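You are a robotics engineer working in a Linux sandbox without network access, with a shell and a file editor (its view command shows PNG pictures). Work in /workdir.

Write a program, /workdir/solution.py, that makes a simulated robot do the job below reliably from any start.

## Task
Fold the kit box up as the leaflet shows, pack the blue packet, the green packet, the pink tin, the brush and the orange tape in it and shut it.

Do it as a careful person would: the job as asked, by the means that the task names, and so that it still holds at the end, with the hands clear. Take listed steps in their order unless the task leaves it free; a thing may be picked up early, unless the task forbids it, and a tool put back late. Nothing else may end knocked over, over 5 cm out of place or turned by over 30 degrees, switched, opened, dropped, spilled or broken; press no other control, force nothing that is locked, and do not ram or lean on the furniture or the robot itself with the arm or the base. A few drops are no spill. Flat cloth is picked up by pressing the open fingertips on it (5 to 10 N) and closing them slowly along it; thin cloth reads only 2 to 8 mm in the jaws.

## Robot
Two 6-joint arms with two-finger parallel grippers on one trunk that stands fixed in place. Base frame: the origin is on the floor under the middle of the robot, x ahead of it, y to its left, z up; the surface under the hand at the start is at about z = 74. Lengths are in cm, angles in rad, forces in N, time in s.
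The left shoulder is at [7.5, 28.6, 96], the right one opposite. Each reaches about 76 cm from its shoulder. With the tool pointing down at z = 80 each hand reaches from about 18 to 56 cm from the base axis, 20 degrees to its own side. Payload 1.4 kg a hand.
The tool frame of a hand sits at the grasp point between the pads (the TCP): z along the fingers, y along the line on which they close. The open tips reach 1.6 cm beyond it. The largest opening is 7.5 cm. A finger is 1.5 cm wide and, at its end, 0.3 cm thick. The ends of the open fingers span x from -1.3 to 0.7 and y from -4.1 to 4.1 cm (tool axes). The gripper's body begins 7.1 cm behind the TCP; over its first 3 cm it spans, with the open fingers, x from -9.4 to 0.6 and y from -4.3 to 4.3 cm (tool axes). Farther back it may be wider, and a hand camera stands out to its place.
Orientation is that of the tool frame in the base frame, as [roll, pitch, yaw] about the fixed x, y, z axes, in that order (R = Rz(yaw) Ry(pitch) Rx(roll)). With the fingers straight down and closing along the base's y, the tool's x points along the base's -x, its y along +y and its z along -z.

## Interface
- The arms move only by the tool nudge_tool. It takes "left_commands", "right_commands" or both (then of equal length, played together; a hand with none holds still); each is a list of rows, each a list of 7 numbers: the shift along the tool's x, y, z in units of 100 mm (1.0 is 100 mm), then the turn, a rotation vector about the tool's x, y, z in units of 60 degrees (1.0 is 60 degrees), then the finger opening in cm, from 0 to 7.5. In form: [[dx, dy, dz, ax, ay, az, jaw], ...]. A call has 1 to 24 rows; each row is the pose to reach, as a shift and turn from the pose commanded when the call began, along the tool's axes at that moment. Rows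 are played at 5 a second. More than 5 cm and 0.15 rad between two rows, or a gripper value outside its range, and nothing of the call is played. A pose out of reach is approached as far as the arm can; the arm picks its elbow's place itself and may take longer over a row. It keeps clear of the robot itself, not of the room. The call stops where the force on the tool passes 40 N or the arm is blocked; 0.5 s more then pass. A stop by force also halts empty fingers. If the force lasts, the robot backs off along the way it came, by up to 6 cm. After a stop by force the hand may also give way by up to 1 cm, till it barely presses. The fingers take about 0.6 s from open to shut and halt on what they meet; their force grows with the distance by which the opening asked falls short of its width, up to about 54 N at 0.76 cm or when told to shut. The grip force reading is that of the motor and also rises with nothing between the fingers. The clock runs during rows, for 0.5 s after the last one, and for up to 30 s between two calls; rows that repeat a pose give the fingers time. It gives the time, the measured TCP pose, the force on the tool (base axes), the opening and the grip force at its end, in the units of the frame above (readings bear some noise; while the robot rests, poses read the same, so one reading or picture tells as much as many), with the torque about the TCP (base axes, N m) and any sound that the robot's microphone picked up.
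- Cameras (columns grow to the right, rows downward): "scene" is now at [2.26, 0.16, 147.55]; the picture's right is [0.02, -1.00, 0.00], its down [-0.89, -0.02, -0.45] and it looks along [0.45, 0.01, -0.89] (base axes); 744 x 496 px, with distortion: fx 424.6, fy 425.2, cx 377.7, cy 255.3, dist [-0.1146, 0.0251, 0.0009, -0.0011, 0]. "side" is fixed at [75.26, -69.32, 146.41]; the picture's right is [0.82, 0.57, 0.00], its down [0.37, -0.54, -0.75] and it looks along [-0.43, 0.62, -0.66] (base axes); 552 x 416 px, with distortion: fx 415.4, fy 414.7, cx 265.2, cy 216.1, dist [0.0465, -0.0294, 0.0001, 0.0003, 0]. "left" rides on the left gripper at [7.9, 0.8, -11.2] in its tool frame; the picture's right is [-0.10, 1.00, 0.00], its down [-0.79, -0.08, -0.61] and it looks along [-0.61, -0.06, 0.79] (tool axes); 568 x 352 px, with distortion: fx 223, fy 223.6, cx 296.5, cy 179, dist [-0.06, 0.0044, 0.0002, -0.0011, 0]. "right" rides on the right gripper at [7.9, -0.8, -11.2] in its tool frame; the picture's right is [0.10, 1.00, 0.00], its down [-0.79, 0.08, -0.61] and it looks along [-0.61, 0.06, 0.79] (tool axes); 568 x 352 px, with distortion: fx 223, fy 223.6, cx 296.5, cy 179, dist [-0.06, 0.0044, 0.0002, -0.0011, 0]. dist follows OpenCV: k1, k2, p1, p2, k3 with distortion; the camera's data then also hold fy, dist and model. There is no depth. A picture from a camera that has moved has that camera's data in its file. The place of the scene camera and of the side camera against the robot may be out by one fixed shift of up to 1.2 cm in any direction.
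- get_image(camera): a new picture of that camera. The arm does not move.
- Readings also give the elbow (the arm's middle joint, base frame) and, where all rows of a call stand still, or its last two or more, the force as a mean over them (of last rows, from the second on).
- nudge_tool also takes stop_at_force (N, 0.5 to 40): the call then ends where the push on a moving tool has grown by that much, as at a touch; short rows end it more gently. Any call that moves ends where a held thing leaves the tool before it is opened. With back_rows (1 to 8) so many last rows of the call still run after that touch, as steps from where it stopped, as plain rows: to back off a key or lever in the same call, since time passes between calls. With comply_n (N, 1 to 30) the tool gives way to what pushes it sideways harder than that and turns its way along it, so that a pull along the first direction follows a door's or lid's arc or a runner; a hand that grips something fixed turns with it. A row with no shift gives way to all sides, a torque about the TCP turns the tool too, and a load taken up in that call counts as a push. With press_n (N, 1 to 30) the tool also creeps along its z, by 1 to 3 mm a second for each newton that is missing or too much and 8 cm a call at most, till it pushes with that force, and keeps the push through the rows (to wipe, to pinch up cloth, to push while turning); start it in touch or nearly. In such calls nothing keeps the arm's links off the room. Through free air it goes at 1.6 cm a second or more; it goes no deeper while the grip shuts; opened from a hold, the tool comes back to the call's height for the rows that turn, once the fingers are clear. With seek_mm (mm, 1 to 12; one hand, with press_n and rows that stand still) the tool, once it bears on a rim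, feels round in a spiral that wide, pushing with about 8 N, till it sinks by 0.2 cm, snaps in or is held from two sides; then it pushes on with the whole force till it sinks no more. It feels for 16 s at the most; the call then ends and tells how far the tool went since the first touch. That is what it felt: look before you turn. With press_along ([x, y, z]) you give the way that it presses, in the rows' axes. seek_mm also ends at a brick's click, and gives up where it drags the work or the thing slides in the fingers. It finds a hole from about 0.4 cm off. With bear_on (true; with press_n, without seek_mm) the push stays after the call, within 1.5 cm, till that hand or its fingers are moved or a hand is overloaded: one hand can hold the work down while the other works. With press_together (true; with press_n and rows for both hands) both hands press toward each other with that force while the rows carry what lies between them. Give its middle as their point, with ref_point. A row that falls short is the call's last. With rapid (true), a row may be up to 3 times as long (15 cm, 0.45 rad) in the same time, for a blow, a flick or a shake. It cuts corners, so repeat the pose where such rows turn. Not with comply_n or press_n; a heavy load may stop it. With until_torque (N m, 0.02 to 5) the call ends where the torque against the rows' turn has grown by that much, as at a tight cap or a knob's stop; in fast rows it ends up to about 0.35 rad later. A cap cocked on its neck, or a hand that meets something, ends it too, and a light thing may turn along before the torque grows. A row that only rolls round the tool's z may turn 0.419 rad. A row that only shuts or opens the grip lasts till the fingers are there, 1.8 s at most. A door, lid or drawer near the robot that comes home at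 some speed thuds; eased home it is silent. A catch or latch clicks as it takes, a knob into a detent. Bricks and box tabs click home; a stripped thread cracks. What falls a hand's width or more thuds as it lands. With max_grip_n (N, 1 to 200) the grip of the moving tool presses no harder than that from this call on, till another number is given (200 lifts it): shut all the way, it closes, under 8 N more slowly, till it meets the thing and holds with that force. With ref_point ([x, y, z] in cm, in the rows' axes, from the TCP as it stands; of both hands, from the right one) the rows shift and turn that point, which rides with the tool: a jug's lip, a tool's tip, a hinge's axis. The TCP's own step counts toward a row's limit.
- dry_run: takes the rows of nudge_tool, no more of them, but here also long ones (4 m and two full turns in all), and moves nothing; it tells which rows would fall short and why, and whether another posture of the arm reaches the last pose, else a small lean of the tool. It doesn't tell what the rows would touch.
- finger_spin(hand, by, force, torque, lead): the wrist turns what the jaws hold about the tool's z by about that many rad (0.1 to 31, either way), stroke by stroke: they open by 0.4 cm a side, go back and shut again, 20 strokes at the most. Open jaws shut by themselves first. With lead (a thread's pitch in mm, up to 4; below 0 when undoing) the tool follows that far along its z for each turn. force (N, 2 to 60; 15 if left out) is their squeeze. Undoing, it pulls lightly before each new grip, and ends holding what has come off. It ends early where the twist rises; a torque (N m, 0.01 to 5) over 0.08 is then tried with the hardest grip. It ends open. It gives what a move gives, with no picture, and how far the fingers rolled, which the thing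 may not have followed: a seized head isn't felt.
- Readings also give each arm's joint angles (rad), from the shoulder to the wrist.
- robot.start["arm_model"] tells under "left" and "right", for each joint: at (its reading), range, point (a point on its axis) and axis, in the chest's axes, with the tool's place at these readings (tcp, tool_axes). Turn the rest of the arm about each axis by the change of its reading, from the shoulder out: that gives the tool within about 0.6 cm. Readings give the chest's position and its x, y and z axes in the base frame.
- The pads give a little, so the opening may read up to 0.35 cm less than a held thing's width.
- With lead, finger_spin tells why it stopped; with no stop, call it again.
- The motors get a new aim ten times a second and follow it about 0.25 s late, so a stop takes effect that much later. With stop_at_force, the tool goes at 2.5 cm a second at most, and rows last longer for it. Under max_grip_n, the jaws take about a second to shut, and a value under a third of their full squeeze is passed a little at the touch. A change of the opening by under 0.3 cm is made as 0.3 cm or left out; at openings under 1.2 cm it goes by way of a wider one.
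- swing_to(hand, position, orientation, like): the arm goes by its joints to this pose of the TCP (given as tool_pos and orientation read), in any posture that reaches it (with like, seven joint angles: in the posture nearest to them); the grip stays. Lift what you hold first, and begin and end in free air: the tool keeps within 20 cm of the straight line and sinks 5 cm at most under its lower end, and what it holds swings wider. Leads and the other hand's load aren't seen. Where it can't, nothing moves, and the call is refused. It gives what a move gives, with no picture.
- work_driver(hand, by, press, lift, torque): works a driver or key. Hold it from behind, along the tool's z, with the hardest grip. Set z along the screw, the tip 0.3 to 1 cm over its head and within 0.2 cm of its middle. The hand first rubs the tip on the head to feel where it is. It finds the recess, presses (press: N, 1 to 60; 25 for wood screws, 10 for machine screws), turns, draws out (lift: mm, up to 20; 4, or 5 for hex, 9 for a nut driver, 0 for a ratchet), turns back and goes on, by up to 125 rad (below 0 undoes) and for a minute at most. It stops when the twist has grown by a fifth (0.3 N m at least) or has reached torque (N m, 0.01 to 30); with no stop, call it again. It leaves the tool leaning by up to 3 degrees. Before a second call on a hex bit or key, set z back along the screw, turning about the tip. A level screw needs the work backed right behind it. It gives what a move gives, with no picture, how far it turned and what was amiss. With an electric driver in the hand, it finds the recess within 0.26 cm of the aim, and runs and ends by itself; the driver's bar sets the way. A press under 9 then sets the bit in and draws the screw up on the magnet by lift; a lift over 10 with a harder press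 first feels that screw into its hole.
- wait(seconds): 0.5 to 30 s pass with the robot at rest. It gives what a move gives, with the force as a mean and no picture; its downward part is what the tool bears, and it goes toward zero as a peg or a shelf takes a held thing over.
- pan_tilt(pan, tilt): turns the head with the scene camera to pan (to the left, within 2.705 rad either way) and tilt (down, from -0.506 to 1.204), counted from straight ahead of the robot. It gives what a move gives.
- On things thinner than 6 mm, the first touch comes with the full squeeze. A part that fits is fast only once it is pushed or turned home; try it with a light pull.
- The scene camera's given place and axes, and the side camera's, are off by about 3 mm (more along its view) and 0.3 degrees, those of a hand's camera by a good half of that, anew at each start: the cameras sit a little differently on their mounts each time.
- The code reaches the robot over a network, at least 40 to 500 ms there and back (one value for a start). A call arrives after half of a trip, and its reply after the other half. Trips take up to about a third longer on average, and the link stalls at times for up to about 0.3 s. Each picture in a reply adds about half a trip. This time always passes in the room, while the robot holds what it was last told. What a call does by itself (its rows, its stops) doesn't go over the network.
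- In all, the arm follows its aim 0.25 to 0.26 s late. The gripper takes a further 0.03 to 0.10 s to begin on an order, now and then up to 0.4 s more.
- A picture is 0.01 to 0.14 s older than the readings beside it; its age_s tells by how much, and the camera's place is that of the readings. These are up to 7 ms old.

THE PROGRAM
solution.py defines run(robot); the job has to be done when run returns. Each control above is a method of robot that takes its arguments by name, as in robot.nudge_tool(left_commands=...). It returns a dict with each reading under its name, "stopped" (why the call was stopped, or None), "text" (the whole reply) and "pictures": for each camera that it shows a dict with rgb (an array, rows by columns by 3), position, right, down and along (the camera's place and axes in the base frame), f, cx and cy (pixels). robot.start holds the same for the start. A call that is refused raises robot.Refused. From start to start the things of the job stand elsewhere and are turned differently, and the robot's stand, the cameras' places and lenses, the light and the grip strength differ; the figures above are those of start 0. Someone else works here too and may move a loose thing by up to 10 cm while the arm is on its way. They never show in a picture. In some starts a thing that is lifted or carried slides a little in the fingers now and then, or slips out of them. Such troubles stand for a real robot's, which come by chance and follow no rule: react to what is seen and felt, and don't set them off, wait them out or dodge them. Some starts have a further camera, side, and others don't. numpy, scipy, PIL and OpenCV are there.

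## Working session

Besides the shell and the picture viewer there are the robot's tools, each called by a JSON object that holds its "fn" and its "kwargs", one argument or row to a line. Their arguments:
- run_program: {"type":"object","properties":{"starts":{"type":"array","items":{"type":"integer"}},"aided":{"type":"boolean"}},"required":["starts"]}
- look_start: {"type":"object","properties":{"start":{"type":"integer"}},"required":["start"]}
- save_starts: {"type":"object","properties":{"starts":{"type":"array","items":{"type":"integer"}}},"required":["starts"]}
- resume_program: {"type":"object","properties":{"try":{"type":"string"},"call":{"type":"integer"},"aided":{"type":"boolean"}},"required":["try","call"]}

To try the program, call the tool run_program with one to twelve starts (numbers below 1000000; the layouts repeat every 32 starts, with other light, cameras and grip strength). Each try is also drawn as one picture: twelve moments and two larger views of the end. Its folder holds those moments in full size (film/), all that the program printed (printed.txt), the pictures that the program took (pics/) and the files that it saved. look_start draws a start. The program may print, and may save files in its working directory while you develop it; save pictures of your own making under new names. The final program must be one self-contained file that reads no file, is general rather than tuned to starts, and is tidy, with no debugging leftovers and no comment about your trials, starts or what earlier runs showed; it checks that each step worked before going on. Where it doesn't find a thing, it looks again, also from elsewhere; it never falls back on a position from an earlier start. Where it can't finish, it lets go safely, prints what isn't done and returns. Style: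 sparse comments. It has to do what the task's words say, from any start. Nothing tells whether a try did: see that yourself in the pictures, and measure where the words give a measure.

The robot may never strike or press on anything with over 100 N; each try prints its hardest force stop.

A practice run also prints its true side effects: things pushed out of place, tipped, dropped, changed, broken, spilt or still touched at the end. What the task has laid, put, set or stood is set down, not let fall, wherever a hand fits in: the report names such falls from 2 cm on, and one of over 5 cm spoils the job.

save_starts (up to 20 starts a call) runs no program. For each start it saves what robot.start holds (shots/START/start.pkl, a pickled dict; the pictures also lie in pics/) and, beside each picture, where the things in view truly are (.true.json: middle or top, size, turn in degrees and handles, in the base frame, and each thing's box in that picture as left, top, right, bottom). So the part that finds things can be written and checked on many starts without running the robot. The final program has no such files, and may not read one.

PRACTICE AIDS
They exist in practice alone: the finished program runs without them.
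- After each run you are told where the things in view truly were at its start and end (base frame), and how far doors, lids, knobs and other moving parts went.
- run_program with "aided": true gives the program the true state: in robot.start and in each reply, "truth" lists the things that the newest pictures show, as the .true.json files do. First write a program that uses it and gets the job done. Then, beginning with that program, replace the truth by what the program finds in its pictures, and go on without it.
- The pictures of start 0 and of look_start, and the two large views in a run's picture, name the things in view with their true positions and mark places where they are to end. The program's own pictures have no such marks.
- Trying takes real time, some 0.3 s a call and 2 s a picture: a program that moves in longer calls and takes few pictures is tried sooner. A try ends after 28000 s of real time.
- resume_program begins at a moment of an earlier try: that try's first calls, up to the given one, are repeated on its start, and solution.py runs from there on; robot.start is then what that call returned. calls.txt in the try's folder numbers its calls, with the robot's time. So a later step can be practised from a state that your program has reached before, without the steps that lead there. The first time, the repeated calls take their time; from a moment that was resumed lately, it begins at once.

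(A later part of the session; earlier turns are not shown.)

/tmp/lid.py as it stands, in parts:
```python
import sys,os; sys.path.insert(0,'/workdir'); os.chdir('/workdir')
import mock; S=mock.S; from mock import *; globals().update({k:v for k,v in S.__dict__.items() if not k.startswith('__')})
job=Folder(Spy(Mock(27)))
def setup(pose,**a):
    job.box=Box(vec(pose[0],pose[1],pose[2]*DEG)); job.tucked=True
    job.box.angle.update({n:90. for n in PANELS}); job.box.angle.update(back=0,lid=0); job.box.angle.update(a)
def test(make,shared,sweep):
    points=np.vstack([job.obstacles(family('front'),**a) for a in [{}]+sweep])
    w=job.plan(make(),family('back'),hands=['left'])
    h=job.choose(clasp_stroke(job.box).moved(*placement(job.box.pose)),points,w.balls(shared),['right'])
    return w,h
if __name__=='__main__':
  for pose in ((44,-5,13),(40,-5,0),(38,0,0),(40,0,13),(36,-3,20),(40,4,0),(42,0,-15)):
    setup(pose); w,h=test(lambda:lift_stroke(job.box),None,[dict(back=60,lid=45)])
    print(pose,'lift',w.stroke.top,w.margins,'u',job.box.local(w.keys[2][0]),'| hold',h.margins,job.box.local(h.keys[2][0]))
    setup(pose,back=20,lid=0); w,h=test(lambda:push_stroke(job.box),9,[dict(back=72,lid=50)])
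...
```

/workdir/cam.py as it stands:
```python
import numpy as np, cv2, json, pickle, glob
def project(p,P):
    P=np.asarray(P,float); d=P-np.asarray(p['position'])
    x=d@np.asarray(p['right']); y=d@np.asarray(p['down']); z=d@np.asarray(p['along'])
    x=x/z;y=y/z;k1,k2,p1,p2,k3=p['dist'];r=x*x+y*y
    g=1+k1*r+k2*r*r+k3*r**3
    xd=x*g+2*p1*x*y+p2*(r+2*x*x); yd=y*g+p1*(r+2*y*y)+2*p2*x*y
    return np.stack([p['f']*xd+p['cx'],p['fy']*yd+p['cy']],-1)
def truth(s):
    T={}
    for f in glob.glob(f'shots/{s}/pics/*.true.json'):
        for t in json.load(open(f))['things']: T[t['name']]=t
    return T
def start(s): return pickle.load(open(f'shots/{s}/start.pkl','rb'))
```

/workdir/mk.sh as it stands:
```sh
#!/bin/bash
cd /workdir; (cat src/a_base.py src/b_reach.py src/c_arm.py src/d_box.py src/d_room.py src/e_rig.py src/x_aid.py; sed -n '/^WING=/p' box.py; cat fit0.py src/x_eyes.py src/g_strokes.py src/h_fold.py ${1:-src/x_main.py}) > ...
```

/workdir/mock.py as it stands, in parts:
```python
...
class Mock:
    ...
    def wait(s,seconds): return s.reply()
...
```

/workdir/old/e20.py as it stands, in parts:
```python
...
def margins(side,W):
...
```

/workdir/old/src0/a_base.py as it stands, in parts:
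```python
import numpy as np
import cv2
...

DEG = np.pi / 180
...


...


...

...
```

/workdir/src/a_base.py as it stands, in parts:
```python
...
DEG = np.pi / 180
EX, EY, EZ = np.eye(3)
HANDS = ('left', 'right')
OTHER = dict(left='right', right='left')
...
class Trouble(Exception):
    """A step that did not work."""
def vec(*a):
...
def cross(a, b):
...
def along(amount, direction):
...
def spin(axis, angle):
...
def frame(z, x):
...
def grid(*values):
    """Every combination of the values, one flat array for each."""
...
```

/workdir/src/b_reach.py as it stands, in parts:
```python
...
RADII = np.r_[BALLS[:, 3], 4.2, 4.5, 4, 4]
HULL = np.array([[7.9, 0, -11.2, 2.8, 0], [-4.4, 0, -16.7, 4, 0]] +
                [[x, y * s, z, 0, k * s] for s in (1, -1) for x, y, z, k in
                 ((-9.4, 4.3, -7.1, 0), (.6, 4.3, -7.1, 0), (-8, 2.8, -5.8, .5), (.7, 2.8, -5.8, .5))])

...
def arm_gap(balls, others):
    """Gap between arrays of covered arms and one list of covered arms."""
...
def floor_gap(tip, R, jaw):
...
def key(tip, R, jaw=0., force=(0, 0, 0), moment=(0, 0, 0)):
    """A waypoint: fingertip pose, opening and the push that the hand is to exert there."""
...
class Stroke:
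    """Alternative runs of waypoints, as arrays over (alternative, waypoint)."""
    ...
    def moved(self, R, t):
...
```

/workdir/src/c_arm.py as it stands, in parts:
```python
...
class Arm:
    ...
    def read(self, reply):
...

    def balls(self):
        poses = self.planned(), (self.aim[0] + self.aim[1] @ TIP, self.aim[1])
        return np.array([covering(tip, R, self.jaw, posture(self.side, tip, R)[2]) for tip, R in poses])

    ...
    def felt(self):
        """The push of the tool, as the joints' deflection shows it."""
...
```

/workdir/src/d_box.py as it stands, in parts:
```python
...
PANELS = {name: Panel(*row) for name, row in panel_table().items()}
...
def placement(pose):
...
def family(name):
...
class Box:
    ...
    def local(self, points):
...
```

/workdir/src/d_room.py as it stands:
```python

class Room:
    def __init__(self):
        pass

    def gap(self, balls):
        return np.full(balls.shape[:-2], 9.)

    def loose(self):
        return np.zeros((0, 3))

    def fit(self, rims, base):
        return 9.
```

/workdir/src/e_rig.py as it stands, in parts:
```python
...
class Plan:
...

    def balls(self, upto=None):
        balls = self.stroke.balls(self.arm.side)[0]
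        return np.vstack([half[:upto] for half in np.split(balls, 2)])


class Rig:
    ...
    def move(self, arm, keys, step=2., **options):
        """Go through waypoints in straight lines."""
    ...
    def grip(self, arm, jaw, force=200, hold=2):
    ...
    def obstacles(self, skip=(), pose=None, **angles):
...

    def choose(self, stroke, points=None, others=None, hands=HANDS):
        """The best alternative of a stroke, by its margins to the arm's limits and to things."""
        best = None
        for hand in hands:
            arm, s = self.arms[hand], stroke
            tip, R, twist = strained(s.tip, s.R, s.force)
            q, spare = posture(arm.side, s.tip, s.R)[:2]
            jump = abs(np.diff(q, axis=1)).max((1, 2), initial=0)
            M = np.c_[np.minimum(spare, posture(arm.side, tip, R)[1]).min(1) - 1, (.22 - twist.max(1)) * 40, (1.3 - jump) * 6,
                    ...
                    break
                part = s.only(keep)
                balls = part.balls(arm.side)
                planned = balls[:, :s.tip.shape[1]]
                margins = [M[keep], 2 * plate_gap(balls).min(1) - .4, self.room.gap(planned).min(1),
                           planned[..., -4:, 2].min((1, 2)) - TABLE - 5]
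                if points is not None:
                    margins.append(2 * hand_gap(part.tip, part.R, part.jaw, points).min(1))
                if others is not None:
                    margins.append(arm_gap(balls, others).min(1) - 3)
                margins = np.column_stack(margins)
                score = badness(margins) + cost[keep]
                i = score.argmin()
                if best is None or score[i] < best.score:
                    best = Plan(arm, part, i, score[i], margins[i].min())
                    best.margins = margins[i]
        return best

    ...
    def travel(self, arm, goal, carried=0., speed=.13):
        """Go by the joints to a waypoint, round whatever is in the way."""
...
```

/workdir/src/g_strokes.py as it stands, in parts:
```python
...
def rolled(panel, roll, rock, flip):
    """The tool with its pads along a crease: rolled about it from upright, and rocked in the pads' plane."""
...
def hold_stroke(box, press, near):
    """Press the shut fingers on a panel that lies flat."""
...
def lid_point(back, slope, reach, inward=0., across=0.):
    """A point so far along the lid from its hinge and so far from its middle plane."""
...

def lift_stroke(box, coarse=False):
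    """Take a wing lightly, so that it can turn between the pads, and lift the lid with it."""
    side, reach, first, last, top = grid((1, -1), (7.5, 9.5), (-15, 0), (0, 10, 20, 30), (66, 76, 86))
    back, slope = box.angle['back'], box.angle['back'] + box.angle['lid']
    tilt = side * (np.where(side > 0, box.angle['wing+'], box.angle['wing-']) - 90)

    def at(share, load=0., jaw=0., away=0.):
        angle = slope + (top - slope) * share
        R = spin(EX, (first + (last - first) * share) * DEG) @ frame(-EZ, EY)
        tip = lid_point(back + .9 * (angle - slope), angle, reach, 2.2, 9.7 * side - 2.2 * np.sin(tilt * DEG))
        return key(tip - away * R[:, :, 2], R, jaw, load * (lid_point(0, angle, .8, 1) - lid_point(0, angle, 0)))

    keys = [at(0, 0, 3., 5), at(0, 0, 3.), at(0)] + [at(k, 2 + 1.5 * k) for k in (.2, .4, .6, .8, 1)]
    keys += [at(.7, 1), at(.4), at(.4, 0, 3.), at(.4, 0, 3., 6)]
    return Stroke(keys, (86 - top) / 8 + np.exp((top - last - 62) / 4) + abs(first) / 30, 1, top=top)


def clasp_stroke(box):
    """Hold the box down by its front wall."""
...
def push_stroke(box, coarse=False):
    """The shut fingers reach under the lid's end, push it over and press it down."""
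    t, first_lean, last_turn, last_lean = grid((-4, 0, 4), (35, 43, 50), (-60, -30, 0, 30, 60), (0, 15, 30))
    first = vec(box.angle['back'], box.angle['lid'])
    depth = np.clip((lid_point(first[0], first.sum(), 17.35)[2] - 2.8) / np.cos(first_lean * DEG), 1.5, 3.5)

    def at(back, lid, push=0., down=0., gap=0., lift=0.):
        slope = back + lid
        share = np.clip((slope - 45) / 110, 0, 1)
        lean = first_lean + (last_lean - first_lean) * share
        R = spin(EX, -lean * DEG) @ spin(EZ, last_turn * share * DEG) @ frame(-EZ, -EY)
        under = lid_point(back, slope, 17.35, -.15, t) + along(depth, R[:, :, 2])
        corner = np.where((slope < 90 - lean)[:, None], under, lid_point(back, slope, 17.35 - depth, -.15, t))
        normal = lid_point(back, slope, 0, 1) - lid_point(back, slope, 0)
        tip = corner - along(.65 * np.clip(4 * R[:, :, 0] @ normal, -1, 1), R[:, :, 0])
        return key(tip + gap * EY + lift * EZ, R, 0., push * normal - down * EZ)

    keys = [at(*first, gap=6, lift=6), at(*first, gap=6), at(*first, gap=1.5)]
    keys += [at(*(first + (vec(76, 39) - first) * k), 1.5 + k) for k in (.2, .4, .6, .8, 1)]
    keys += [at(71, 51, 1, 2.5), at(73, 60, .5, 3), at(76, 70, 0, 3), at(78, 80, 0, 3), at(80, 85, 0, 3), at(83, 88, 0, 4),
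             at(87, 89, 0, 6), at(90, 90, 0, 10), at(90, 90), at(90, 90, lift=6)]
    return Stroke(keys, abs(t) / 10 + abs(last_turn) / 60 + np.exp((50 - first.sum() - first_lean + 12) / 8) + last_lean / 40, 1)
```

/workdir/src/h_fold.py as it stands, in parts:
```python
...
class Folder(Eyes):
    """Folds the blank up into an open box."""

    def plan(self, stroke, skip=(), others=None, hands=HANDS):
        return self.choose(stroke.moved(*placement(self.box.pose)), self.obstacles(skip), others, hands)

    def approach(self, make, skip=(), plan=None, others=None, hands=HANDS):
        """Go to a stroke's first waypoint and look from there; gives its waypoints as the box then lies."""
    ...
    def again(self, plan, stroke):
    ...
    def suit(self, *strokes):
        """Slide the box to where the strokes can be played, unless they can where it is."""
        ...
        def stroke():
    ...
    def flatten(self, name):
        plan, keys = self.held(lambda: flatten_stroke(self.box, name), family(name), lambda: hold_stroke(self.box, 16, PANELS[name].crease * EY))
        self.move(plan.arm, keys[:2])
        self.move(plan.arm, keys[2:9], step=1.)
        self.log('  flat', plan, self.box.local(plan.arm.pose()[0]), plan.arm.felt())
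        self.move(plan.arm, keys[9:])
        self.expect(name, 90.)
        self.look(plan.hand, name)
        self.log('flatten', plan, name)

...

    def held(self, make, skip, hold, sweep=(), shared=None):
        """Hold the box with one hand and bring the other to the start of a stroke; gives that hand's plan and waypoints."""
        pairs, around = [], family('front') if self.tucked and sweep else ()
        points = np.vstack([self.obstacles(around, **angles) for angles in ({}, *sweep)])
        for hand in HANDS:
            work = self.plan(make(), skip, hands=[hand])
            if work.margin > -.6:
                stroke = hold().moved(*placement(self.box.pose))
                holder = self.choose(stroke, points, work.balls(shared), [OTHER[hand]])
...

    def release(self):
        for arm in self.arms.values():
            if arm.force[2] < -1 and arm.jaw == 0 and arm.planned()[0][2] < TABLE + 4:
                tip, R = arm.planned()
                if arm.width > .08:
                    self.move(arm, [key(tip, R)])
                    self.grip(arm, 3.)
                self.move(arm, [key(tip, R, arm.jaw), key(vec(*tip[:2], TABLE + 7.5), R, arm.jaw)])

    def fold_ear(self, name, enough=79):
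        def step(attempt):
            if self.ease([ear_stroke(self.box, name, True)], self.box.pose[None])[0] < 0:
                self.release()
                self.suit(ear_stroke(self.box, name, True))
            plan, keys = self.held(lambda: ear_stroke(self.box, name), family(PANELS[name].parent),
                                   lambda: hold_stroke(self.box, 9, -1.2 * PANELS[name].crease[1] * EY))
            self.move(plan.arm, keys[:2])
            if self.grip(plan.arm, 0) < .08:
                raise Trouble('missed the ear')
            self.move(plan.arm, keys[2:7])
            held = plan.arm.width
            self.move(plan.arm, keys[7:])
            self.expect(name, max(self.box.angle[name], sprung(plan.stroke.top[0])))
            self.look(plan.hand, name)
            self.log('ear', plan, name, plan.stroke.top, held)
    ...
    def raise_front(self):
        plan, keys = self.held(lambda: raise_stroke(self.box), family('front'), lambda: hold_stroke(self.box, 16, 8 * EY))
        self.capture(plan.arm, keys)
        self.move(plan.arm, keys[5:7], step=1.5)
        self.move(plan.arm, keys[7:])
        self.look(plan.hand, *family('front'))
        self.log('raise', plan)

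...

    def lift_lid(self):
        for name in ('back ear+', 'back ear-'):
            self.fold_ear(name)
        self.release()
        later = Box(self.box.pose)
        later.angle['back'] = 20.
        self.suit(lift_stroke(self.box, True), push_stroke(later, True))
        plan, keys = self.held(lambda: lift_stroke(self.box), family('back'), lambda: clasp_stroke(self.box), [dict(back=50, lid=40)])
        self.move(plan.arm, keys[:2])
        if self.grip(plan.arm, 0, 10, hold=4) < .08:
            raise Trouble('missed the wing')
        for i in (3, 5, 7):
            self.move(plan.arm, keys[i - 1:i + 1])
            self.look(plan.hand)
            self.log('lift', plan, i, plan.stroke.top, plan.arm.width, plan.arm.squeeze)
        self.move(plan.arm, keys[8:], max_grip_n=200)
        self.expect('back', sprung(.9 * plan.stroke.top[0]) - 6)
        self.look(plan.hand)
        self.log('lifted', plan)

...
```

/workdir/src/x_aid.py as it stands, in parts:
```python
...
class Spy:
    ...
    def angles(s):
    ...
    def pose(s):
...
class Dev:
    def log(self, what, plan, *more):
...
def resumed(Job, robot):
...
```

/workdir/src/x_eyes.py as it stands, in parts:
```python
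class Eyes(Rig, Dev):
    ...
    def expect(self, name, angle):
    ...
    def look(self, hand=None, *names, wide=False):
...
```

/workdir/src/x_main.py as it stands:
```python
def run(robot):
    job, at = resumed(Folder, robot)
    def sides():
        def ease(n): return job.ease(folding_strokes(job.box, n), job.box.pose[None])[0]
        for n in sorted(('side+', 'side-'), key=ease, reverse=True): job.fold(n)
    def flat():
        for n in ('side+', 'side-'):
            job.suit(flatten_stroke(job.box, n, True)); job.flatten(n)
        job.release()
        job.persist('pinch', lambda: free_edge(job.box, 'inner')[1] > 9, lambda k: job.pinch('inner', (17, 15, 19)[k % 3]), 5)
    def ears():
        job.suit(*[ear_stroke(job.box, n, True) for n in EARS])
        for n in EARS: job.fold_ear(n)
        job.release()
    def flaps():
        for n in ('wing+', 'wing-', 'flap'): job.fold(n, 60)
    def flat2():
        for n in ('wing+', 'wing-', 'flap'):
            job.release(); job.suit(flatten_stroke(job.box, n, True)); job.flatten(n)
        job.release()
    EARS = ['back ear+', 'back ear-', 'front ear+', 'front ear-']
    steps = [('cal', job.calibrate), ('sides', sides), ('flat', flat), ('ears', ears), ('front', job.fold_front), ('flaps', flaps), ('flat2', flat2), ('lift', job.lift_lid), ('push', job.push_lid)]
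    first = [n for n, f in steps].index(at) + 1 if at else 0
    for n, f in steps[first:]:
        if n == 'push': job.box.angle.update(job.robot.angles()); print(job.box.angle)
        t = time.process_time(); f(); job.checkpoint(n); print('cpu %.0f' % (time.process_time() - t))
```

View /workdir/v/m.png

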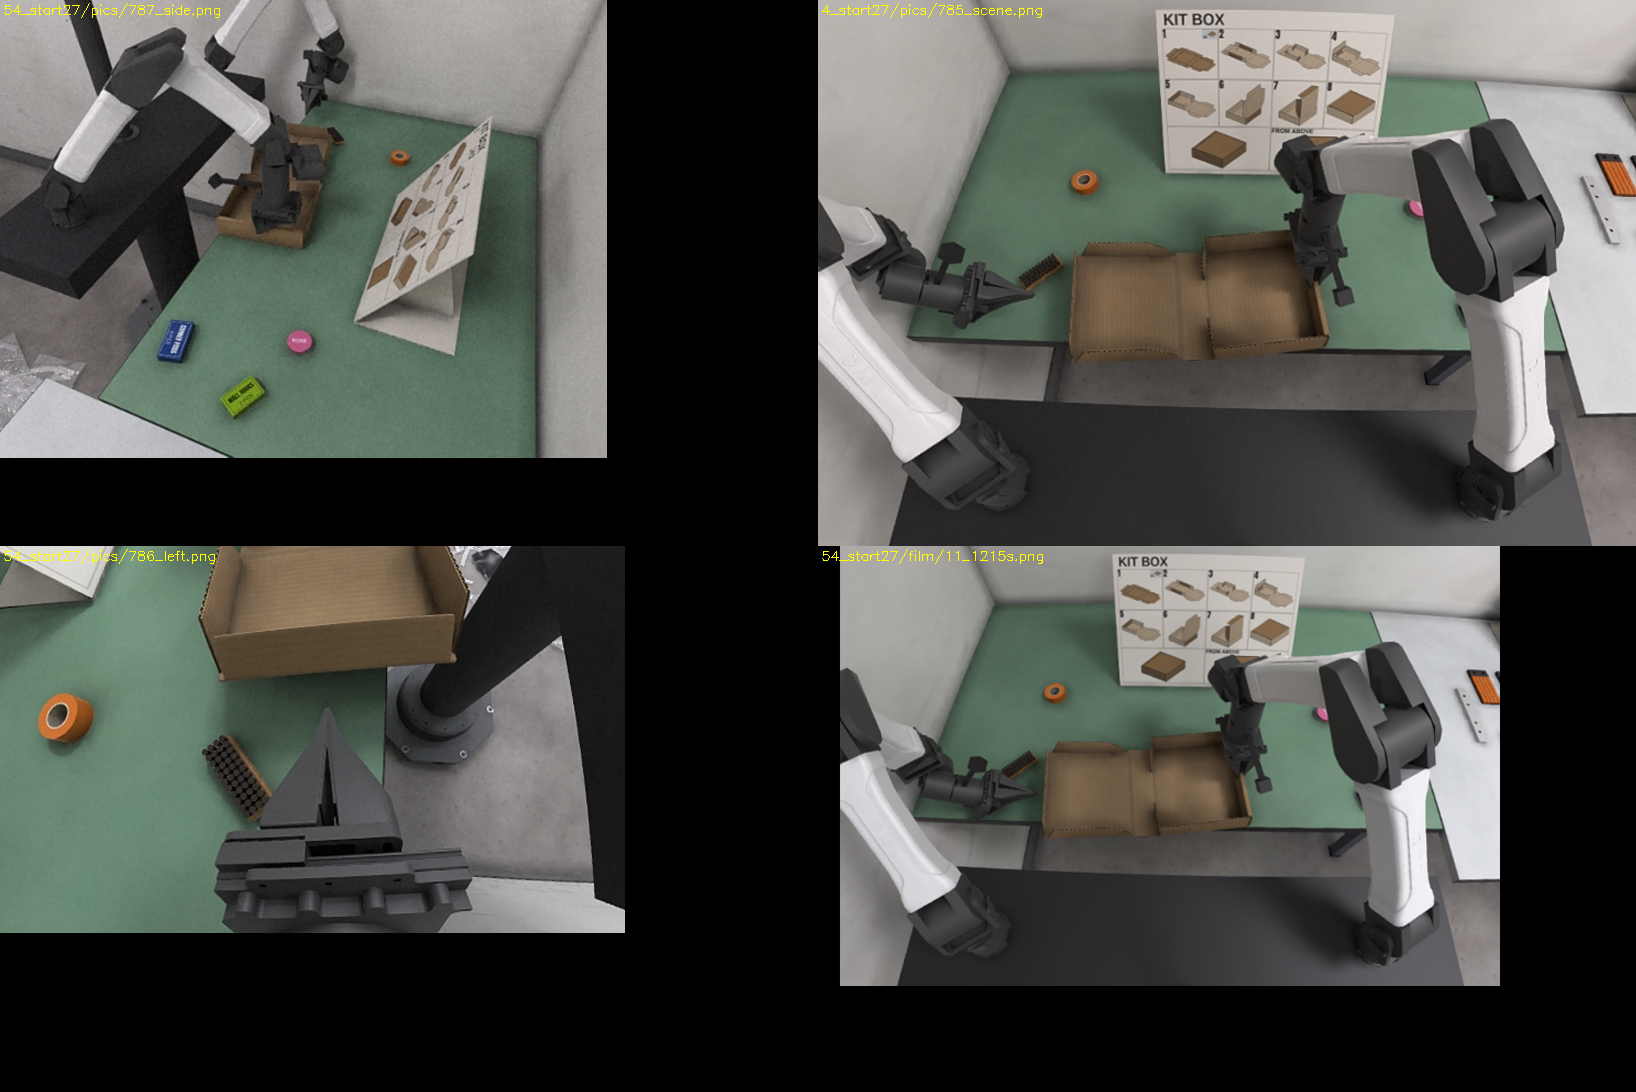

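```bash
cd /workdir; cat > /tmp/probe.py <<'EOF'

def run(robot):
    job, at = resumed(Folder, robot)
    job.box.angle.update(job.robot.angles())
    plan, keys = job.held(lambda: push_stroke(job.box), family('back'), lambda: clasp_stroke(job.box), [dict(back=72, lid=50)], 9)
    arm = plan.arm
    print(plan.margins, job.box.local(keys[1][0]), floor_gap(*keys[1][:3]))
    path = [keys[1][0] + z * EZ for z in (4, 3, 2, 1.5, 1, .5, 0)] + [keys[1][0] + (keys[2][0] - keys[1][0]) * k for k in (.33, .66, 1)]
    for p in path:
        try: job.move(arm, [key(p, keys[1][1])], hold=2)
        except Trouble as t: print(t); break
        r = job.robot.wait(seconds=.5)
        print(job.box.local(p), job.box.local(arm.pose()[0]), round(float(floor_gap(*arm.pose(), 0.)), 1), arm.felt(), r['left_contact_force'], r['left_wrist_torque'])
    job.look('left')
EOF
./mk.sh /tmp/probe.py
```

```text
(no output)
```

{"fn": "resume_program", "kwargs": {
  "try": "053_start27",
  "call": 717,
  "aided": true
}}

```text
start 27: the program ran to its end; ended at 1235 s after 27 calls; force stops 1, the hardest at 40 N; side effects: wj kit front is still touched; wj kit inner is still touched; picture: runs/055_start27/film.png
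truly, at the start (base frame, cm): kit box middle [44.3, -5.6, 74.1], turned 5.0 degrees; blue packet middle [36.0, -42.2, 74.9], turned -77.0 degrees; kit box inside top [44.3, -5.4, 74.3], turned 5.0 degrees; green packet middle [52.5, -47.4, 74.9], turned 61.0 degrees; pink tin middle [57.8, -34.0, 74.8], turned 19.0 degrees; brush middle [42.0, 37.0, 74.9], turned -46.0 degrees; orange tape middle [62.8, 32.6, 74.9], turned -150.0 degrees; kit box lid flap middle [41.6, 28.0, 74.1], turned to 0.0 degrees (shut 90.0, open 0.0); kit box left lid wing middle [30.8, 16.7, 74.1], turned to 0.0 degrees (shut 90.0, open 0.0); kit box lid middle [42.5, 17.3, 74.1], turned to 0.0 degrees (shut 90.0, open 0.0); kit box left front ear middle [32.6, -18.3, 74.1], turned to -0.0 degrees (shut 90.0, open 0.0); kit box inner wall middle [45.7, -23.0, 74.1], turned to -0.0 degrees (shut 90.0, open 0.0); kit box right lid wing middle [54.1, 18.6, 74.1], turned to 0.0 degrees (shut 90.0, open 0.0); kit box wall top middle [45.4, -20.1, 74.1], turned to -0.0 degrees (shut 90.0, open 0.0); kit box left back ear middle [30.7, 5.1, 74.1], turned to 0.0 degrees (shut 90.0, open 0.0)
truly, at the end (base frame, cm): kit box middle [38.1, -2.8, 74.2], turned 8.0 degrees; blue packet middle [36.0, -42.2, 74.9], turned -77.0 degrees; kit box inside top [38.1, -2.6, 74.3], turned 8.0 degrees; green packet middle [52.5, -47.4, 74.9], turned 61.0 degrees; pink tin middle [57.8, -34.0, 74.8], turned 19.0 degrees; brush middle [42.0, 37.0, 74.9], turned -46.0 degrees; orange tape middle [62.8, 32.6, 74.9], turned -150.0 degrees; kit box wall top middle [39.3, -11.5, 79.3], turned to 78.8 degrees (shut 90.0, open 0.0); kit box inner wall middle [39.2, -11.2, 76.9], turned to 101.6 degrees (shut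 90.0, open 0.0); kit box front wall middle [39.3, -11.8, 76.7], turned to 90.5 degrees (shut 90.0, open 0.0); kit box lid flap middle [34.0, 27.7, 80.3], turned to 92.4 degrees (shut 90.0, open 0.0); kit box lid middle [35.0, 19.7, 76.7], turned to -1.9 degrees (shut 90.0, open 0.0); kit box left side middle [28.0, -4.2, 76.7], turned to 89.4 degrees (shut 90.0, open 0.0); kit box right side middle [48.2, -1.4, 76.7], turned to 89.8 degrees (shut 90.0, open 0.0); kit box right lid wing middle [44.6, 21.0, 78.7], turned to 92.5 degrees (shut 90.0, open 0.0); kit box left lid wing middle [25.5, 18.4, 78.7], turned to 90.8 degrees (shut 90.0, open 0.0)
truly, parts that move: kit box lid flap turns from 90 (shut) to 0 (open) degrees: 0 at the start, 0 to 92.4 on the way, 92.4 at the end; kit box left lid wing turns from 90 (shut) to 0 (open) degrees: 0 at the start, 0 to 90.9 on the way, 90.8 at the end; kit box lid turns from 90 (shut) to 0 (open) degrees: 0 at the start, -1.9 to 0 on the way, -1.9 at the end; kit box left front ear turns from 90 (shut) to 0 (open) degrees: -0 at the start, -0 to -0 on the way, -0 at the end; kit box inner wall turns from 90 (shut) to 0 (open) degrees: -0 at the start, -0 to 101.7 on the way, 101.6 at the end; kit box right lid wing turns from 90 (shut) to 0 (open) degrees: 0 at the start, 0 to 92.5 on the way, 92.5 at the end; kit box wall top turns from 90 (shut) to 0 (open) degrees: -0 at the start, -0 to 78.8 on the way, 78.8 at the end; kit box left back ear turns from 90 (shut) to 0 (open) degrees: 0 at the start, 0 to 84 on the way, 84 at the end
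resumed /workdir/ck/053_start27_lift.pkl
[ 0.7  6.8  6.   1.  18.1  9.   2.9  2.7] [ 0.  36.   2.2] 0.5074592920747847
[ 0.  36.   6.2] [ 0.4 36.3  6. ] 4.5 [-0.5 -1.1 -0.2] [-0.1, -0.1, 0.6] [0.03, 0.02, -0.03]
[ 0.  36.   5.2] [ 0.4 36.3  5.1] 3.5 [-0.4 -1.2 -0.5] [-0.2, -0.2, 0.7] [-0.02, 0.0, -0.03]
[ 0.  36.   4.2] [ 0.2 36.2  4. ] 2.3 [-0.1 -1.3 -0.6] [-0.4, -0.1, 1.7] [0.01, 0.0, -0.04]
[ 0.  36.   3.7] [ 0.1 36.2  3.6] 1.9 [ 0.1 -1.5 -0.9] [-0.6, -0.3, 1.0] [0.01, 0.02, -0.06]
[ 0.  36.   3.2] [ 0.1 36.2  3.1] 1.4 [ 0.1 -1.8 -1. ] [-0.7, -0.8, 1.6] [-0.02, 0.01, -0.03]
[ 0.  36.   2.7] [ 0.1 36.2  2.7] 0.9 [ 0.2 -1.7 -1.1] [-2.6, -1.8, 2.3] [0.16, 0.02, 0.03]
[ 0.  36.   2.2] [ 0.1 36.2  2.7] 0.9 [ 0.6 -2.1 -2.2] [-1.5, -1.3, 5.8] [0.53, 0.04, 0.14]
[ 0.  34.5  2.2] [ 0.3 35.   2.6] 1.0 [ 1.1 -3.9 -3. ] [-1.2, 4.2, 3.1] [0.46, 0.11, 0.01]
[ 0.  33.   2.2] [ 0.3 33.5  2.5] 0.9 [ 1.1 -3.7 -2.7] [-0.1, 3.0, 1.9] [0.5, 0.1, 0.01]
    741 stops so far: 1, the hardest at 40 N / stopped in row 3 (left hand): the force on the tool passed its limit at 40 N (the readings are from after the stop); the commanded pose is now the measured one
the left arm stopped: stopped in row 3 (left hand): the force on the tool passed its limit at 40 N (the readings are from after the stop); the commanded pose is now the measured one
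```

```bash
cd /workdir; cat > /tmp/e7.py <<'EOF'
from sys import path; path.append('/tmp'); from sub import *
sub(B, """HULL = np.array([[7.9, 0, -11.2, 2.8, 0], [-4.4, 0, -16.7, 4, 0]] +
                [[x, y * s, z, 0, k * s] for s in (1, -1) for x, y, z, k in
                 ((-9.4, 4.3, -7.1, 0), (.6, 4.3, -7.1, 0), (-8, 2.8, -5.8, .5), (.7, 2.8, -5.8, .5))])""",
"""HULL = np.array([[7.9, 0, -11.2, 2.8, 0], [-4.4, 0, -16.7, 4, 0]] +
                [[x, y * s, z, r, k * s] for s in (1, -1) for x, y, z, r, k in
                 ((-9.4, 4.3, -7.1, 1, 0), (.6, 4.3, -7.1, 0, 0), (-8, 2.8, -5.8, .5, .5), (.7, 2.8, -5.8, 0, .5))])""")
sub(G, "grid((-4, 0, 4), (35, 43, 50), (-60", "grid((-4, 0, 4), (25, 32, 40), (-60")
sub(G, "[2] - 2.8) / np.cos(first_lean * DEG), 1.5, 3.5)", "[2] - 1.8) / np.cos(first_lean * DEG), 1.5, 3.5)")
sub(G, """        return key(tip + gap * EY + lift * EZ, R, 0., push * normal - down * EZ)
""", """        inward = cross(EX, normal) * np.clip((80 - slope) / 20, 0, 3) * (push > 0)
        return key(tip + gap * EY + lift * EZ, R, 0., push * normal + inward - down * EZ)
""")
sub(G, "at(*first, gap=6, lift=6), at(*first, gap=6), at(*first, gap=1.5)]", "at(*first, gap=5, lift=6), at(*first, gap=5), at(*first, .1)]")
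sub(G, "np.exp((50 - first.sum() - first_lean + 12) / 8)", "(40 - first_lean) / 15")
EOF
python3 /tmp/e7.py; ./mk.sh; python3 mock.py 27 2>&1 | tail -3
```

```text
checkpoint push call 375
cpu 0
calls 375 time 885
```

{"fn": "resume_program", "kwargs": {
  "try": "053_start27",
  "call": 717,
  "aided": true
}}

```text
start 27: the program ran to its end; ended at 1250 s after 71 calls; force stops 0; side effects: none; picture: runs/056_start27/film.png
truly, at the start (base frame, cm): kit box middle [44.3, -5.6, 74.1], turned 5.0 degrees; blue packet middle [36.0, -42.2, 74.9], turned -77.0 degrees; kit box inside top [44.3, -5.4, 74.3], turned 5.0 degrees; green packet middle [52.5, -47.4, 74.9], turned 61.0 degrees; pink tin middle [57.8, -34.0, 74.8], turned 19.0 degrees; brush middle [42.0, 37.0, 74.9], turned -46.0 degrees; orange tape middle [62.8, 32.6, 74.9], turned -150.0 degrees; kit box lid flap middle [41.6, 28.0, 74.1], turned to 0.0 degrees (shut 90.0, open 0.0); kit box left lid wing middle [30.8, 16.7, 74.1], turned to 0.0 degrees (shut 90.0, open 0.0); kit box lid middle [42.5, 17.3, 74.1], turned to 0.0 degrees (shut 90.0, open 0.0); kit box left front ear middle [32.6, -18.3, 74.1], turned to -0.0 degrees (shut 90.0, open 0.0); kit box inner wall middle [45.7, -23.0, 74.1], turned to -0.0 degrees (shut 90.0, open 0.0); kit box right lid wing middle [54.1, 18.6, 74.1], turned to 0.0 degrees (shut 90.0, open 0.0); kit box wall top middle [45.4, -20.1, 74.1], turned to -0.0 degrees (shut 90.0, open 0.0); kit box left back ear middle [30.7, 5.1, 74.1], turned to 0.0 degrees (shut 90.0, open 0.0)
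truly, at the end (base frame, cm): kit box middle [39.7, -37.7, 75.1], turned 2.0 degrees; blue packet middle [35.2, -50.7, 74.9], turned -88.0 degrees; kit box inside top [39.7, -37.5, 75.2], turned 2.0 degrees; green packet middle [52.5, -47.4, 74.9], turned 61.0 degrees; pink tin middle [57.8, -34.0, 74.8], turned 19.0 degrees; brush middle [42.0, 37.0, 74.9], turned -46.0 degrees; orange tape middle [62.8, 32.6, 74.9], turned -150.0 degrees; kit box lid flap middle [38.8, -9.8, 86.2], turned to 92.3 degrees (shut 90.0, open 0.0); kit box lid middle [39.0, -16.3, 80.2], turned to 5.6 degrees (shut 90.0, open 0.0); kit box right lid wing middle [48.6, -16.6, 82.1], turned to 92.4 degrees (shut 90.0, open 0.0); kit box back wall middle [39.3, -26.2, 75.1], turned to 28.5 degrees (shut 90.0, open 0.0); kit box right back ear middle [46.7, -28.1, 76.7], turned to 83.1 degrees (shut 90.0, open 0.0); kit box left lid wing middle [29.3, -17.2, 82.2], turned to 90.8 degrees (shut 90.0, open 0.0); kit box left back ear middle [32.0, -28.6, 76.7], turned to 83.7 degrees (shut 90.0, open 0.0); kit box right side middle [49.8, -37.1, 77.6], turned to 89.0 degrees (shut 90.0, open 0.0); kit box left side middle [29.5, -37.8, 77.6], turned to 89.4 degrees (shut 90.0, open 0.0)
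truly, parts that move: kit box lid flap turns from 90 (shut) to 0 (open) degrees: 0 at the start, 0 to 92.4 on the way, 92.3 at the end; kit box left lid wing turns from 90 (shut) to 0 (open) degrees: 0 at the start, 0 to 90.9 on the way, 90.8 at the end; kit box lid turns from 90 (shut) to 0 (open) degrees: 0 at the start, -1.9 to 23.4 on the way, 5.6 at the end; kit box left front ear turns from 90 (shut) to 0 (open) degrees: -0 at the start, -0 to -0 on the way, -0 at the end; kit box inner wall turns from 90 (shut) to 0 (open) degrees: -0 at the start, -0 to 101.8 on the way, 101 at the end; kit box right lid wing turns from 90 (shut) to 0 (open) degrees: 0 at the start, 0 to 92.5 on the way, 92.4 at the end; kit box wall top turns from 90 (shut) to 0 (open) degrees: -0 at the start, -0 to 78.8 on the way, 78.1 at the end; kit box left back ear turns from 90 (shut) to 0 (open) degrees: 0 at the start, 0 to 87.1 on the way, 83.7 at the end
resumed /workdir/ck/053_start27_lift.pkl
{'base': 0.0, 'front': 90.3, 'top': 78.7, 'inner': 101.7, 'back': np.float64(11.84955896478374), 'lid': -1.9, 'flap': 92.4, 'side+': 89.9, 'front ear+': 89.6, 'back ear+': 82.7, 'wing+': 92.6, 'side-': 89.5, 'front ear-': 89.6, 'back ear-': 84.0, 'wing-': 90.9}
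727 1218s push l m1.0 3 [26.5  8.7] [27.2  8.3] | [38.1 -2.8  8. ] fro=90 top=79 inn=102 bac~29 lid=4 fla=92 s+=89 fe+~90 be+~83 w+=92 s-=90 fe-~90 be-~84 w-=91
731 1220s push l m1.0 4 [22.4 14.1] [22.6 13.9] | [38.1 -2.8  8. ] bac~44 lid=7
735 1222s push l m1.0 5 [17.1 17.6] [17.2 17.3] | [38.1 -2.8  8. ] bac~60 lid=10
739 1224s push l m1.0 6 [10.8 19. ] [11.2 18.6] | [38.1 -2.8  8. ] bac~80
743 1226s push l m1.0 7 [ 4.9 17.8] [ 5.1 17.9] | [38.1 -2.8  8. ] bac~90 lid=20
744 1227s held l m1.0 | [38.1 -2.8  8. ] lid=23
751 1234s push l m1.0 8 [19.5 15.8] [18.7 17. ] | [ 39.8 -17.4   6. ] bac~55 lid=10 be+~87 be-~87
755 1236s push l m1.0 9 [21.9 14.1] [21.  15.4] | [ 40.  -22.1   6. ] bac=49
759 1237s push l m1.0 10 [25.5 11.7] [24.7 13.1] | [ 40.2 -28.2   4. ] bac=40 lid=8 be+=86
763 1239s push l m1.0 11 [27.9  9.3] [27.  10.6] | [ 40.3 -32.1   4. ] bac=33 be-=85
767 1240s push l m1.0 12 [29.   7.9] [28.1  9. ] | [ 40.2 -34.    3. ] bac=29 lid=6 be+=84
771 1242s push l m1.0 13 [29.8  5.9] [28.7  7.5] | [ 40.1 -35.4   3. ] bac=27
775 1243s push l m1.0 14 [30.8  4. ] [29.1  6.3] | [ 39.9 -36.5   3. ] 
779 1245s push l m1.0 15 [31.9  2. ] [29.7  5.4] | [ 39.7 -37.5   2. ] bac=20
783 1247s push l m1.0 16 [30.1  4.8] [29.9  5.4] | [ 39.7 -37.7   2. ] bac=23
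787 1249s push l m1.0 17 [30.1 11.2] [29.9 11.3] | [ 39.7 -37.7   2. ] 
checkpoint push call 788
cpu 1
```

```bash
cd /workdir; cat > /tmp/e8.py <<'EOF'
from sys import path; path.append('/tmp'); from sub import *
g = open(G).read()
a = g.index("def lift_stroke")
g = g[:a] + '''def lid_end(box):
    return lid_point(box.angle['back'], box.angle['back'] + box.angle['lid'], 17.35)


def scoop(lean, turn=0.):
    """The tool leans back from the lid, with the fingers' straight edge toward it."""
    return spin(EX, -lean * DEG) @ spin(EZ, turn * DEG) @ frame(-EZ, -EY)


def prise_stroke(box):
    """The fingertips press on the upright flap and take the lid up with it, far enough to leave it ajar."""
    t, lean, turn = grid((-4, 0, 4), (25, 32, 38), (-30, 0, 30))
    first = vec(box.angle['back'], box.angle['lid'])

    def at(share, load=0., gap=0., lift=0.):
        back, lid = first + (vec(62, 22) - first) * share
        R = scoop(lean * (1 - .5 * share), turn)
        tip = lid_point(back, back + lid, 17.5 + gap, 1.8, t) - .65 * R[:, :, 0]
        return key(tip + lift * EZ, R, 0., load * (lid_point(0, back + lid, -4, 1.5) - lid_point(0, back + lid, 0)))

    keys = [at(0, 0, 2.5, 7), at(0, 0, 2.5), at(0)] + [at(k, 1) for k in (0, .2, .4, .6, .8, 1)]
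    keys += [at(.7, .7), at(.45, .4), at(.2), at(.2, 0, 3)]
    return Stroke(keys, abs(t) / 10 + abs(turn) / 60 + (38 - lean) / 15, 1)


def push_stroke(box):
    """The shut fingers reach under the lid's end, push it over and press it down."""
    t, first_lean, last_turn, last_lean = grid((-4, 0, 4), (25, 32, 40), (-80, -55, -30, 0, 30, 55, 80), (10, 22, 35))
    first = vec(box.angle['back'], box.angle['lid'])
    depth = np.clip((lid_end(box)[2] - 1.8) / np.cos(first_lean * DEG), 1.5, 3.5)

    def at(back, lid, push=0., down=0., gap=0., lift=0.):
        slope = back + lid
        share = np.clip((slope - 45) / 110, 0, 1)
        lean, deep = first_lean + (last_lean - first_lean) * share, depth + (5.5 - depth) * min(1., 1.6 * share)
        R = scoop(lean, last_turn * share)
        under = lid_point(back, slope, 17.35, -.15, t) + along(deep, R[:, :, 2])
        corner = np.where((slope < 90 - lean)[:, None], under, lid_point(back, slope, 17.35 - deep, -.15, t))
        normal = lid_point(0, slope, 0, 1) - lid_point(0, slope, 0)
        tip = corner - along(.65 * np.clip(4 * R[:, :, 0] @ normal, -1, 1), R[:, :, 0])
        inward = cross(EX, normal) * np.clip((115 - slope) / 30, 0, 3) * (push > 0)
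        return key(tip + gap * EY + lift * EZ, R, 0., push * normal + inward - down * EZ)

    keys = [at(*first, gap=5, lift=6), at(*first, gap=5), at(*first, .1)]
    keys += [at(*(first + (vec(89, 29) - first) * k), 1.5) for k in (.2, .4, .6, .8, 1)] + [at(89, 29, 1.5, .5)]
    keys += [at(88, 42, 1.5, 1), at(88, 57, 1, 2), at(86, 70, 0, 3), at(83, 80, 0, 4), at(82, 86, 0, 5), at(82, 89, 0, 6), at(82, 89, 0, 8),
             at(90, 90, 0, 14), at(90, 90), at(90, 90, lift=6)]
    return Stroke(keys, abs(t) / 10 + abs(last_turn) / 120 + (40 - first_lean) / 15 + last_lean / 60, 1)


def clasp_stroke(box):
    """In step with the push: hold the front wall, then lean aside so that one finger backs it and the other guides the flap in."""
    t, flip, rock = grid((-5, 0, 5), (1, -1), np.arange(-20, 21, 10))
    R = rolled(PANELS['front'], 0 * t, rock, flip)
    tip = vec(0, -8.8, 2.8) + along(t, EX)
    keys = [key(tip + 6 * EZ, R, 3.), key(tip, R, 3.), key(tip, R)] + [key(tip, R, 0, -12 * EZ, -50 * EX)] * 5
    lean = spin(EX, 30 * DEG)
    tip, R = vec(0, -9.3, 3.3) + along(t, EX) + 1.05 * lean @ EY, lean @ R
    keys += [key(tip, R, 2.1)] * 7 + [key(tip + 4 * lean @ EZ - EY, R, 2.1)] + [key(tip + 5 * EZ - 7 * EY, R, 2.1)] * 3
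    return Stroke(keys, abs(t) / 15 + abs(rock) / 20, -1)
'''
open(G, 'w').write(g)
s = open(H).read()
a, b = s.index("    def held(self, make"), s.index("    def release(self")
s = s[:a] + '''    def partners(self, make, skip, hold, around=(), paired=False):
        """The plans for a stroke and for holding the box with the other hand meanwhile."""
        pairs = []
        for hand in HANDS:
            work = self.plan(make(), skip, hands=[hand])
            if work.margin > -.6:
                pairs.append((work, self.plan(hold(), around, work.balls(), [OTHER[hand]], paired)))
                if pairs[-1][1].margin < 1:
                    work = self.plan(make(), skip, pairs[-1][1].balls(), [hand], paired)
                    pairs.append((work, self.plan(hold(), around, work.balls(), [OTHER[hand]], paired)))
        pairs = [p for p in pairs if min(p[0].margin, p[1].margin) > -.6]
        if not pairs:
            raise Trouble('no postures for both hands')
        return min(pairs, key=lambda p: p[0].score + p[1].score)

    def bring(self, plan, make):
        """Like approach, but the other hand stays where it is."""
        if plan.margin < -.6:
            raise Trouble('no posture for the stroke')
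        self.last = plan
        self.travel(plan.arm, plan.keys[0])
        self.look(plan.hand)
        return plan, self.again(plan, make())

    def held(self, make, skip, press, near):
        """Press the box down with one hand and bring the other to the start of a stroke."""
        def hold():
            return hold_stroke(self.box, press, near)
        work, holder = self.partners(make, skip, hold)
        if holder.arm.force[2] > 1 - press or arm_gap(work.balls(), holder.arm.balls()).min() < 3:
            self.release()
            holder, keys = self.approach(hold, (), holder, work.balls(), [holder.hand])
            self.move(holder.arm, keys)
        return self.bring(work, make)

''' + s[b:]
s = s.replace("lambda: hold_stroke(self.box, 16, PANELS[name].crease * EY))", "16, PANELS[name].crease * EY)")
s = s.replace(",\n                                   lambda: hold_stroke(self.box, 9, -1.2 * PANELS[name].crease[1] * EY))", ", 9, -1.2 * PANELS[name].crease[1] * EY)")
s = s.replace("family('front'), lambda: hold_stroke(self.box, 16, 8 * EY))", "family('front'), 16, 8 * EY)")
s = s.replace(",\n                               lambda: hold_stroke(self.box, 16, 8 * EY))", ", 16, 8 * EY)")
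s = s.replace("""    def plan(self, stroke, skip=(), others=None, hands=HANDS):
        return self.choose(stroke.moved(*placement(self.box.pose)), self.obstacles(skip), others, hands)""",
"""    def plan(self, stroke, skip=(), others=None, hands=HANDS, paired=False):
        return self.choose(stroke.moved(*placement(self.box.pose)), self.obstacles(skip), others, hands, paired)""")
a = s.index("    def lift_lid(self")
s = s[:a] + '''    def shut_lid(self):
        for name in ('back ear+', 'back ear-'):
            self.fold_ear(name)
        self.release()
        lid, wall, ajar = family('back'), family('front') + ['front ear+', 'front ear-'], Box(self.box.pose)
        ajar.angle.update(back=max(15., self.box.angle['back']), lid=self.box.angle['lid'])
        self.suit(push_stroke(ajar), clasp_stroke(ajar))
        push, clasp = self.partners(lambda: push_stroke(ajar), lid, lambda: clasp_stroke(ajar), wall, True)
        clasp, holding = self.approach(lambda: clasp_stroke(self.box), wall, clasp, push.balls()[:1], [clasp.hand])
        self.move(clasp.arm, holding[:2])
        if self.grip(clasp.arm, 0) < .08:
            raise Trouble('missed the front wall')
        self.move(clasp.arm, holding[2:4])
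        for attempt in range(3):
            if lid_end(self.box)[2] > 3.5:
                break
            plan, keys = self.bring(self.plan(prise_stroke(self.box), lid, clasp.arm.balls(), [push.hand]), lambda: prise_stroke(self.box))
            self.move(plan.arm, keys[:3])
            for i in (5, 7, 9):
                self.move(plan.arm, keys[i - 2:i])
                self.look(clasp.hand)
                self.log('prise', plan, self.box.local(plan.arm.pose()[0])[1:])
            self.move(plan.arm, keys[9:])
            self.expect('back', 18.)
            self.look(plan.hand)
            self.log('prised', plan)
        push, keys = self.bring(self.plan(push_stroke(self.box), lid, clasp.balls(), [push.hand], True), lambda: push_stroke(self.box))
        holding = self.again(clasp, clasp_stroke(self.box))
        self.move(push.arm, keys[:3])
        self.move(push.arm, keys[3:9])
        self.look(clasp.hand)
        self.log('up', push)
        self.move(clasp.arm, holding[2:3])
        self.move(clasp.arm, [key(holding[2][0] + .6 * placement(self.box.pose)[0][:, 1], holding[2][1], 2.1), holding[8]], step=1.)
        for i in range(8, len(keys)):
            self.move(push.arm, keys[i:i + 1])
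            if i == 15:
                self.move(clasp.arm, holding[15:17])
            self.look(clasp.hand)
            self.log('push', push, i, self.box.local(push.arm.pose()[0])[1:], self.box.local(clasp.arm.pose()[0])[1:])
'''
open(H, 'w').write(s)
sub(E, """    def balls(self, upto=None):
        balls = self.stroke.balls(self.arm.side)[0]
        return np.vstack([half[:upto] for half in np.split(balls, 2)])
""", """    def balls(self):
        return self.stroke.balls(self.arm.side)[0]
""")
sub(E, "def choose(self, stroke, points=None, others=None, hands=HANDS):", "def choose(self, stroke, points=None, others=None, hands=HANDS, paired=False):")
sub(E, """                if others is not None:
                    margins.append(arm_gap(balls, others).min(1) - 3)""", """                if paired:
                    margins.append(np.min([arm_gap(balls[:, k], other) for k, other in enumerate(others[:s.tip.shape[1]])], 0) - 2.5)
                elif others is not None:
                    margins.append(arm_gap(balls, others).min(1) - 3)""")
sub(H, "self.obstacles(skip), others, hands, paired)", "self.obstacles(skip), others, hands, paired and others is not None)")
sub(M, "('lift', job.lift_lid), ('push', job.push_lid)", "('shut', job.shut_lid)")
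sub(M, "        if n == 'push': job.box.angle.update(job.robot.angles()); print(job.box.angle)\n", "")
open('/tmp/lid.py', 'w').write('''
import sys,os; sys.path.insert(0,'/workdir'); os.chdir('/workdir')
import mock; S=mock.S; from mock import *; globals().update({k:v for k,v in S.__dict__.items() if not k.startswith('__')})
job=Folder(Spy(Mock(27)))
def setup(pose,**a):
    job.box=Box(vec(pose[0],pose[1],pose[2]*DEG)); job.tucked=True
    job.box.angle.update({n:90. for n in PANELS}); job.box.angle.update(back=0,lid=0); job.box.angle.update(a)
if __name__=='__main__':
  for pose in ((44,-5,13),(40,-5,0),(38,0,0),(38,-3,8),(40,0,13),(36,-3,20),(40,4,0),(42,0,-15)):
    setup(pose,back=15)
    try: w,h=job.partners(lambda:push_stroke(job.box),family('back'),lambda:clasp_stroke(job.box),family('front')+['front ear+','front ear-'],True)
    except Trouble as t: print(pose,t); continue
    print(pose,'push',w.margins,job.box.local(w.keys[2][0]),'| hold',h.margins,job.box.local(h.keys[2][0]))
    setup(pose); print('    prise',job.plan(prise_stroke(job.box),family('back'),h.balls()[3:4],['left']).margins)
''')
EOF
python3 /tmp/e8.py; ./mk.sh; python3 /tmp/lid.py; python3 mock.py 27 2>&1 | tail -22
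```

```text
(44, -5, 13) push [ 4.   2.   6.3  4.6 22.6  9.   7.9  7.2] [-0.  29.1  2.7] | hold [ 2.6  6.4  4.7 15.6 37.9  9.  14.5 10.1  2.8] [-0.  -8.8  2.8]
    prise [ 6.8  5.2  5.8  2.2 25.5  9.   7.9 31.1 10.6]
(40, -5, 0) push [ 3.4  4.   6.5  4.6 33.4  9.   7.3  7.1] [ 0.  29.1  2.7] | hold [ 8.7  6.4  4.7 15.6 25.5  9.  15.2 10.1  2.8] [ 0.  -8.8  2.8]
    prise [ 1.1  5.2  6.   3.2 35.1  9.   6.8 31.   9.7]
(38, 0, 0) push [ 6.   4.   6.4  4.6 29.4  9.   6.9  7.1] [ 0.  29.1  2.7] | hold [ 8.3  6.4  4.8 15.6 21.5  9.  15.6 10.1  2.8] [ 0.  -8.8  2.8]
    prise [ 3.6  5.2  5.8  3.2 31.4  9.   6.3 31.   9.7]
(38, -3, 8) push [ 1.6  4.   6.2  4.6 18.5  9.   7.2  7.1] [-0.  29.1  2.7] | hold [ 8.3  6.4  4.7 15.6 24.1  9.  15.  10.1  2.8] [-0.  -8.8  2.8]
    prise [ 8.4  5.2  5.9  2.2 19.7  9.   7.2 31.1 11.3]
(40, 0, 13) push [ 5.7  4.4  6.1  4.6 14.6  9.   7.2  7.5] [-0.  29.1  2.7] | hold [ 4.5  6.4  4.7 15.6 29.9  9.  14.9 10.1  2.2] [-0.  -8.8  2.8]
    prise [ 8.6  5.2  5.9  2.2 17.5  9.   7.2 31.1 11.3]
(36, -3, 20) push [2.1 4.4 5.7 4.6 3.4 9.  7.4 6.7] [ 4.  29.1  2.7] | hold [ 7.3  6.4  4.7 15.6 24.5  9.  14.5 10.1  2.7] [-0.  -8.8  2.8]
    prise [ 4.5  5.2  5.9  2.2  8.4  9.   7.5 29.1 10.2]
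(40, 4, 0) push [ 4.6  4.   6.5  4.6 33.4  9.   6.7  7.1] [ 0.  29.1  2.7] | hold [ 4.6  6.4  4.9 15.6 25.5  9.  15.7 10.1  2.8] [ 0.  -8.8  2.8]
    prise [ 4.9  5.2  5.9  3.2 33.3  9.   6.2 31.   9.7]
(42, 0, -15) push [ 0.2  3.8  6.1  7.7 31.8  9.   8.9  8.9] [-4.  29.5  2.5] | hold [ 7.4  6.4  4.4 15.6 19.9  9.  16.  10.1  2.2] [-0.  -8.8  2.8]
    prise [ 2.5  4.9  6.2  9.  45.4  9.  10.1 29.   9.5]
335 815s flatten l m4.6 flap | [44.3 -2.6 13. ] fla=90
checkpoint flat2 call 339
cpu 2
347 838s prise l m2.2 [29.6  8.9] | [44.3 -2.6 13. ] 
348 841s prise l m2.2 [22.6 18.2] | [44.3 -2.6 13. ] 
349 843s prise l m2.2 [12.1 20.4] | [44.3 -2.6 13. ] 
350 847s prised l m2.2 | [44.3 -2.6 13. ] bac=18
353 856s up l m1.2 | [44.3 -2.6 13. ] 
356 862s push l m1.2 8 [ 4.2 14.5] [-8.4  2.6] | [44.3 -2.6 13. ] 
357 863s push l m1.2 9 [ 2.5 12.8] [-8.4  2.6] | [44.3 -2.6 13. ] 
358 864s push l m1.2 10 [ 0.9 10. ] [-8.4  2.6] | [44.3 -2.6 13. ] 
359 866s push l m1.2 11 [0.3 7.8] [-8.4  2.6] | [44.3 -2.6 13. ] 
360 867s push l m1.2 12 [0.2 5.5] [-8.4  2.6] | [44.3 -2.6 13. ] 
361 868s push l m1.2 13 [0.2 4.1] [-8.4  2.6] | [44.3 -2.6 13. ] 
362 869s push l m1.2 14 [0.4 3.2] [-8.4  2.6] | [44.3 -2.6 13. ] 
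364 872s push l m1.2 15 [1.1 2.4] [-15.9   7.9] | [44.3 -2.6 13. ] 
365 873s push l m1.2 16 [ 1.8 -1.3] [-15.9   7.9] | [44.3 -2.6 13. ] 
366 875s push l m1.2 17 [-4.3  7.3] [-15.9   7.9] | [44.3 -2.6 13. ] 
367 877s push l m1.2 18 [-3.5 13.1] [-15.9   7.9] | [44.3 -2.6 13. ] 
checkpoint shut call 368
cpu 0
calls 368 time 877
```

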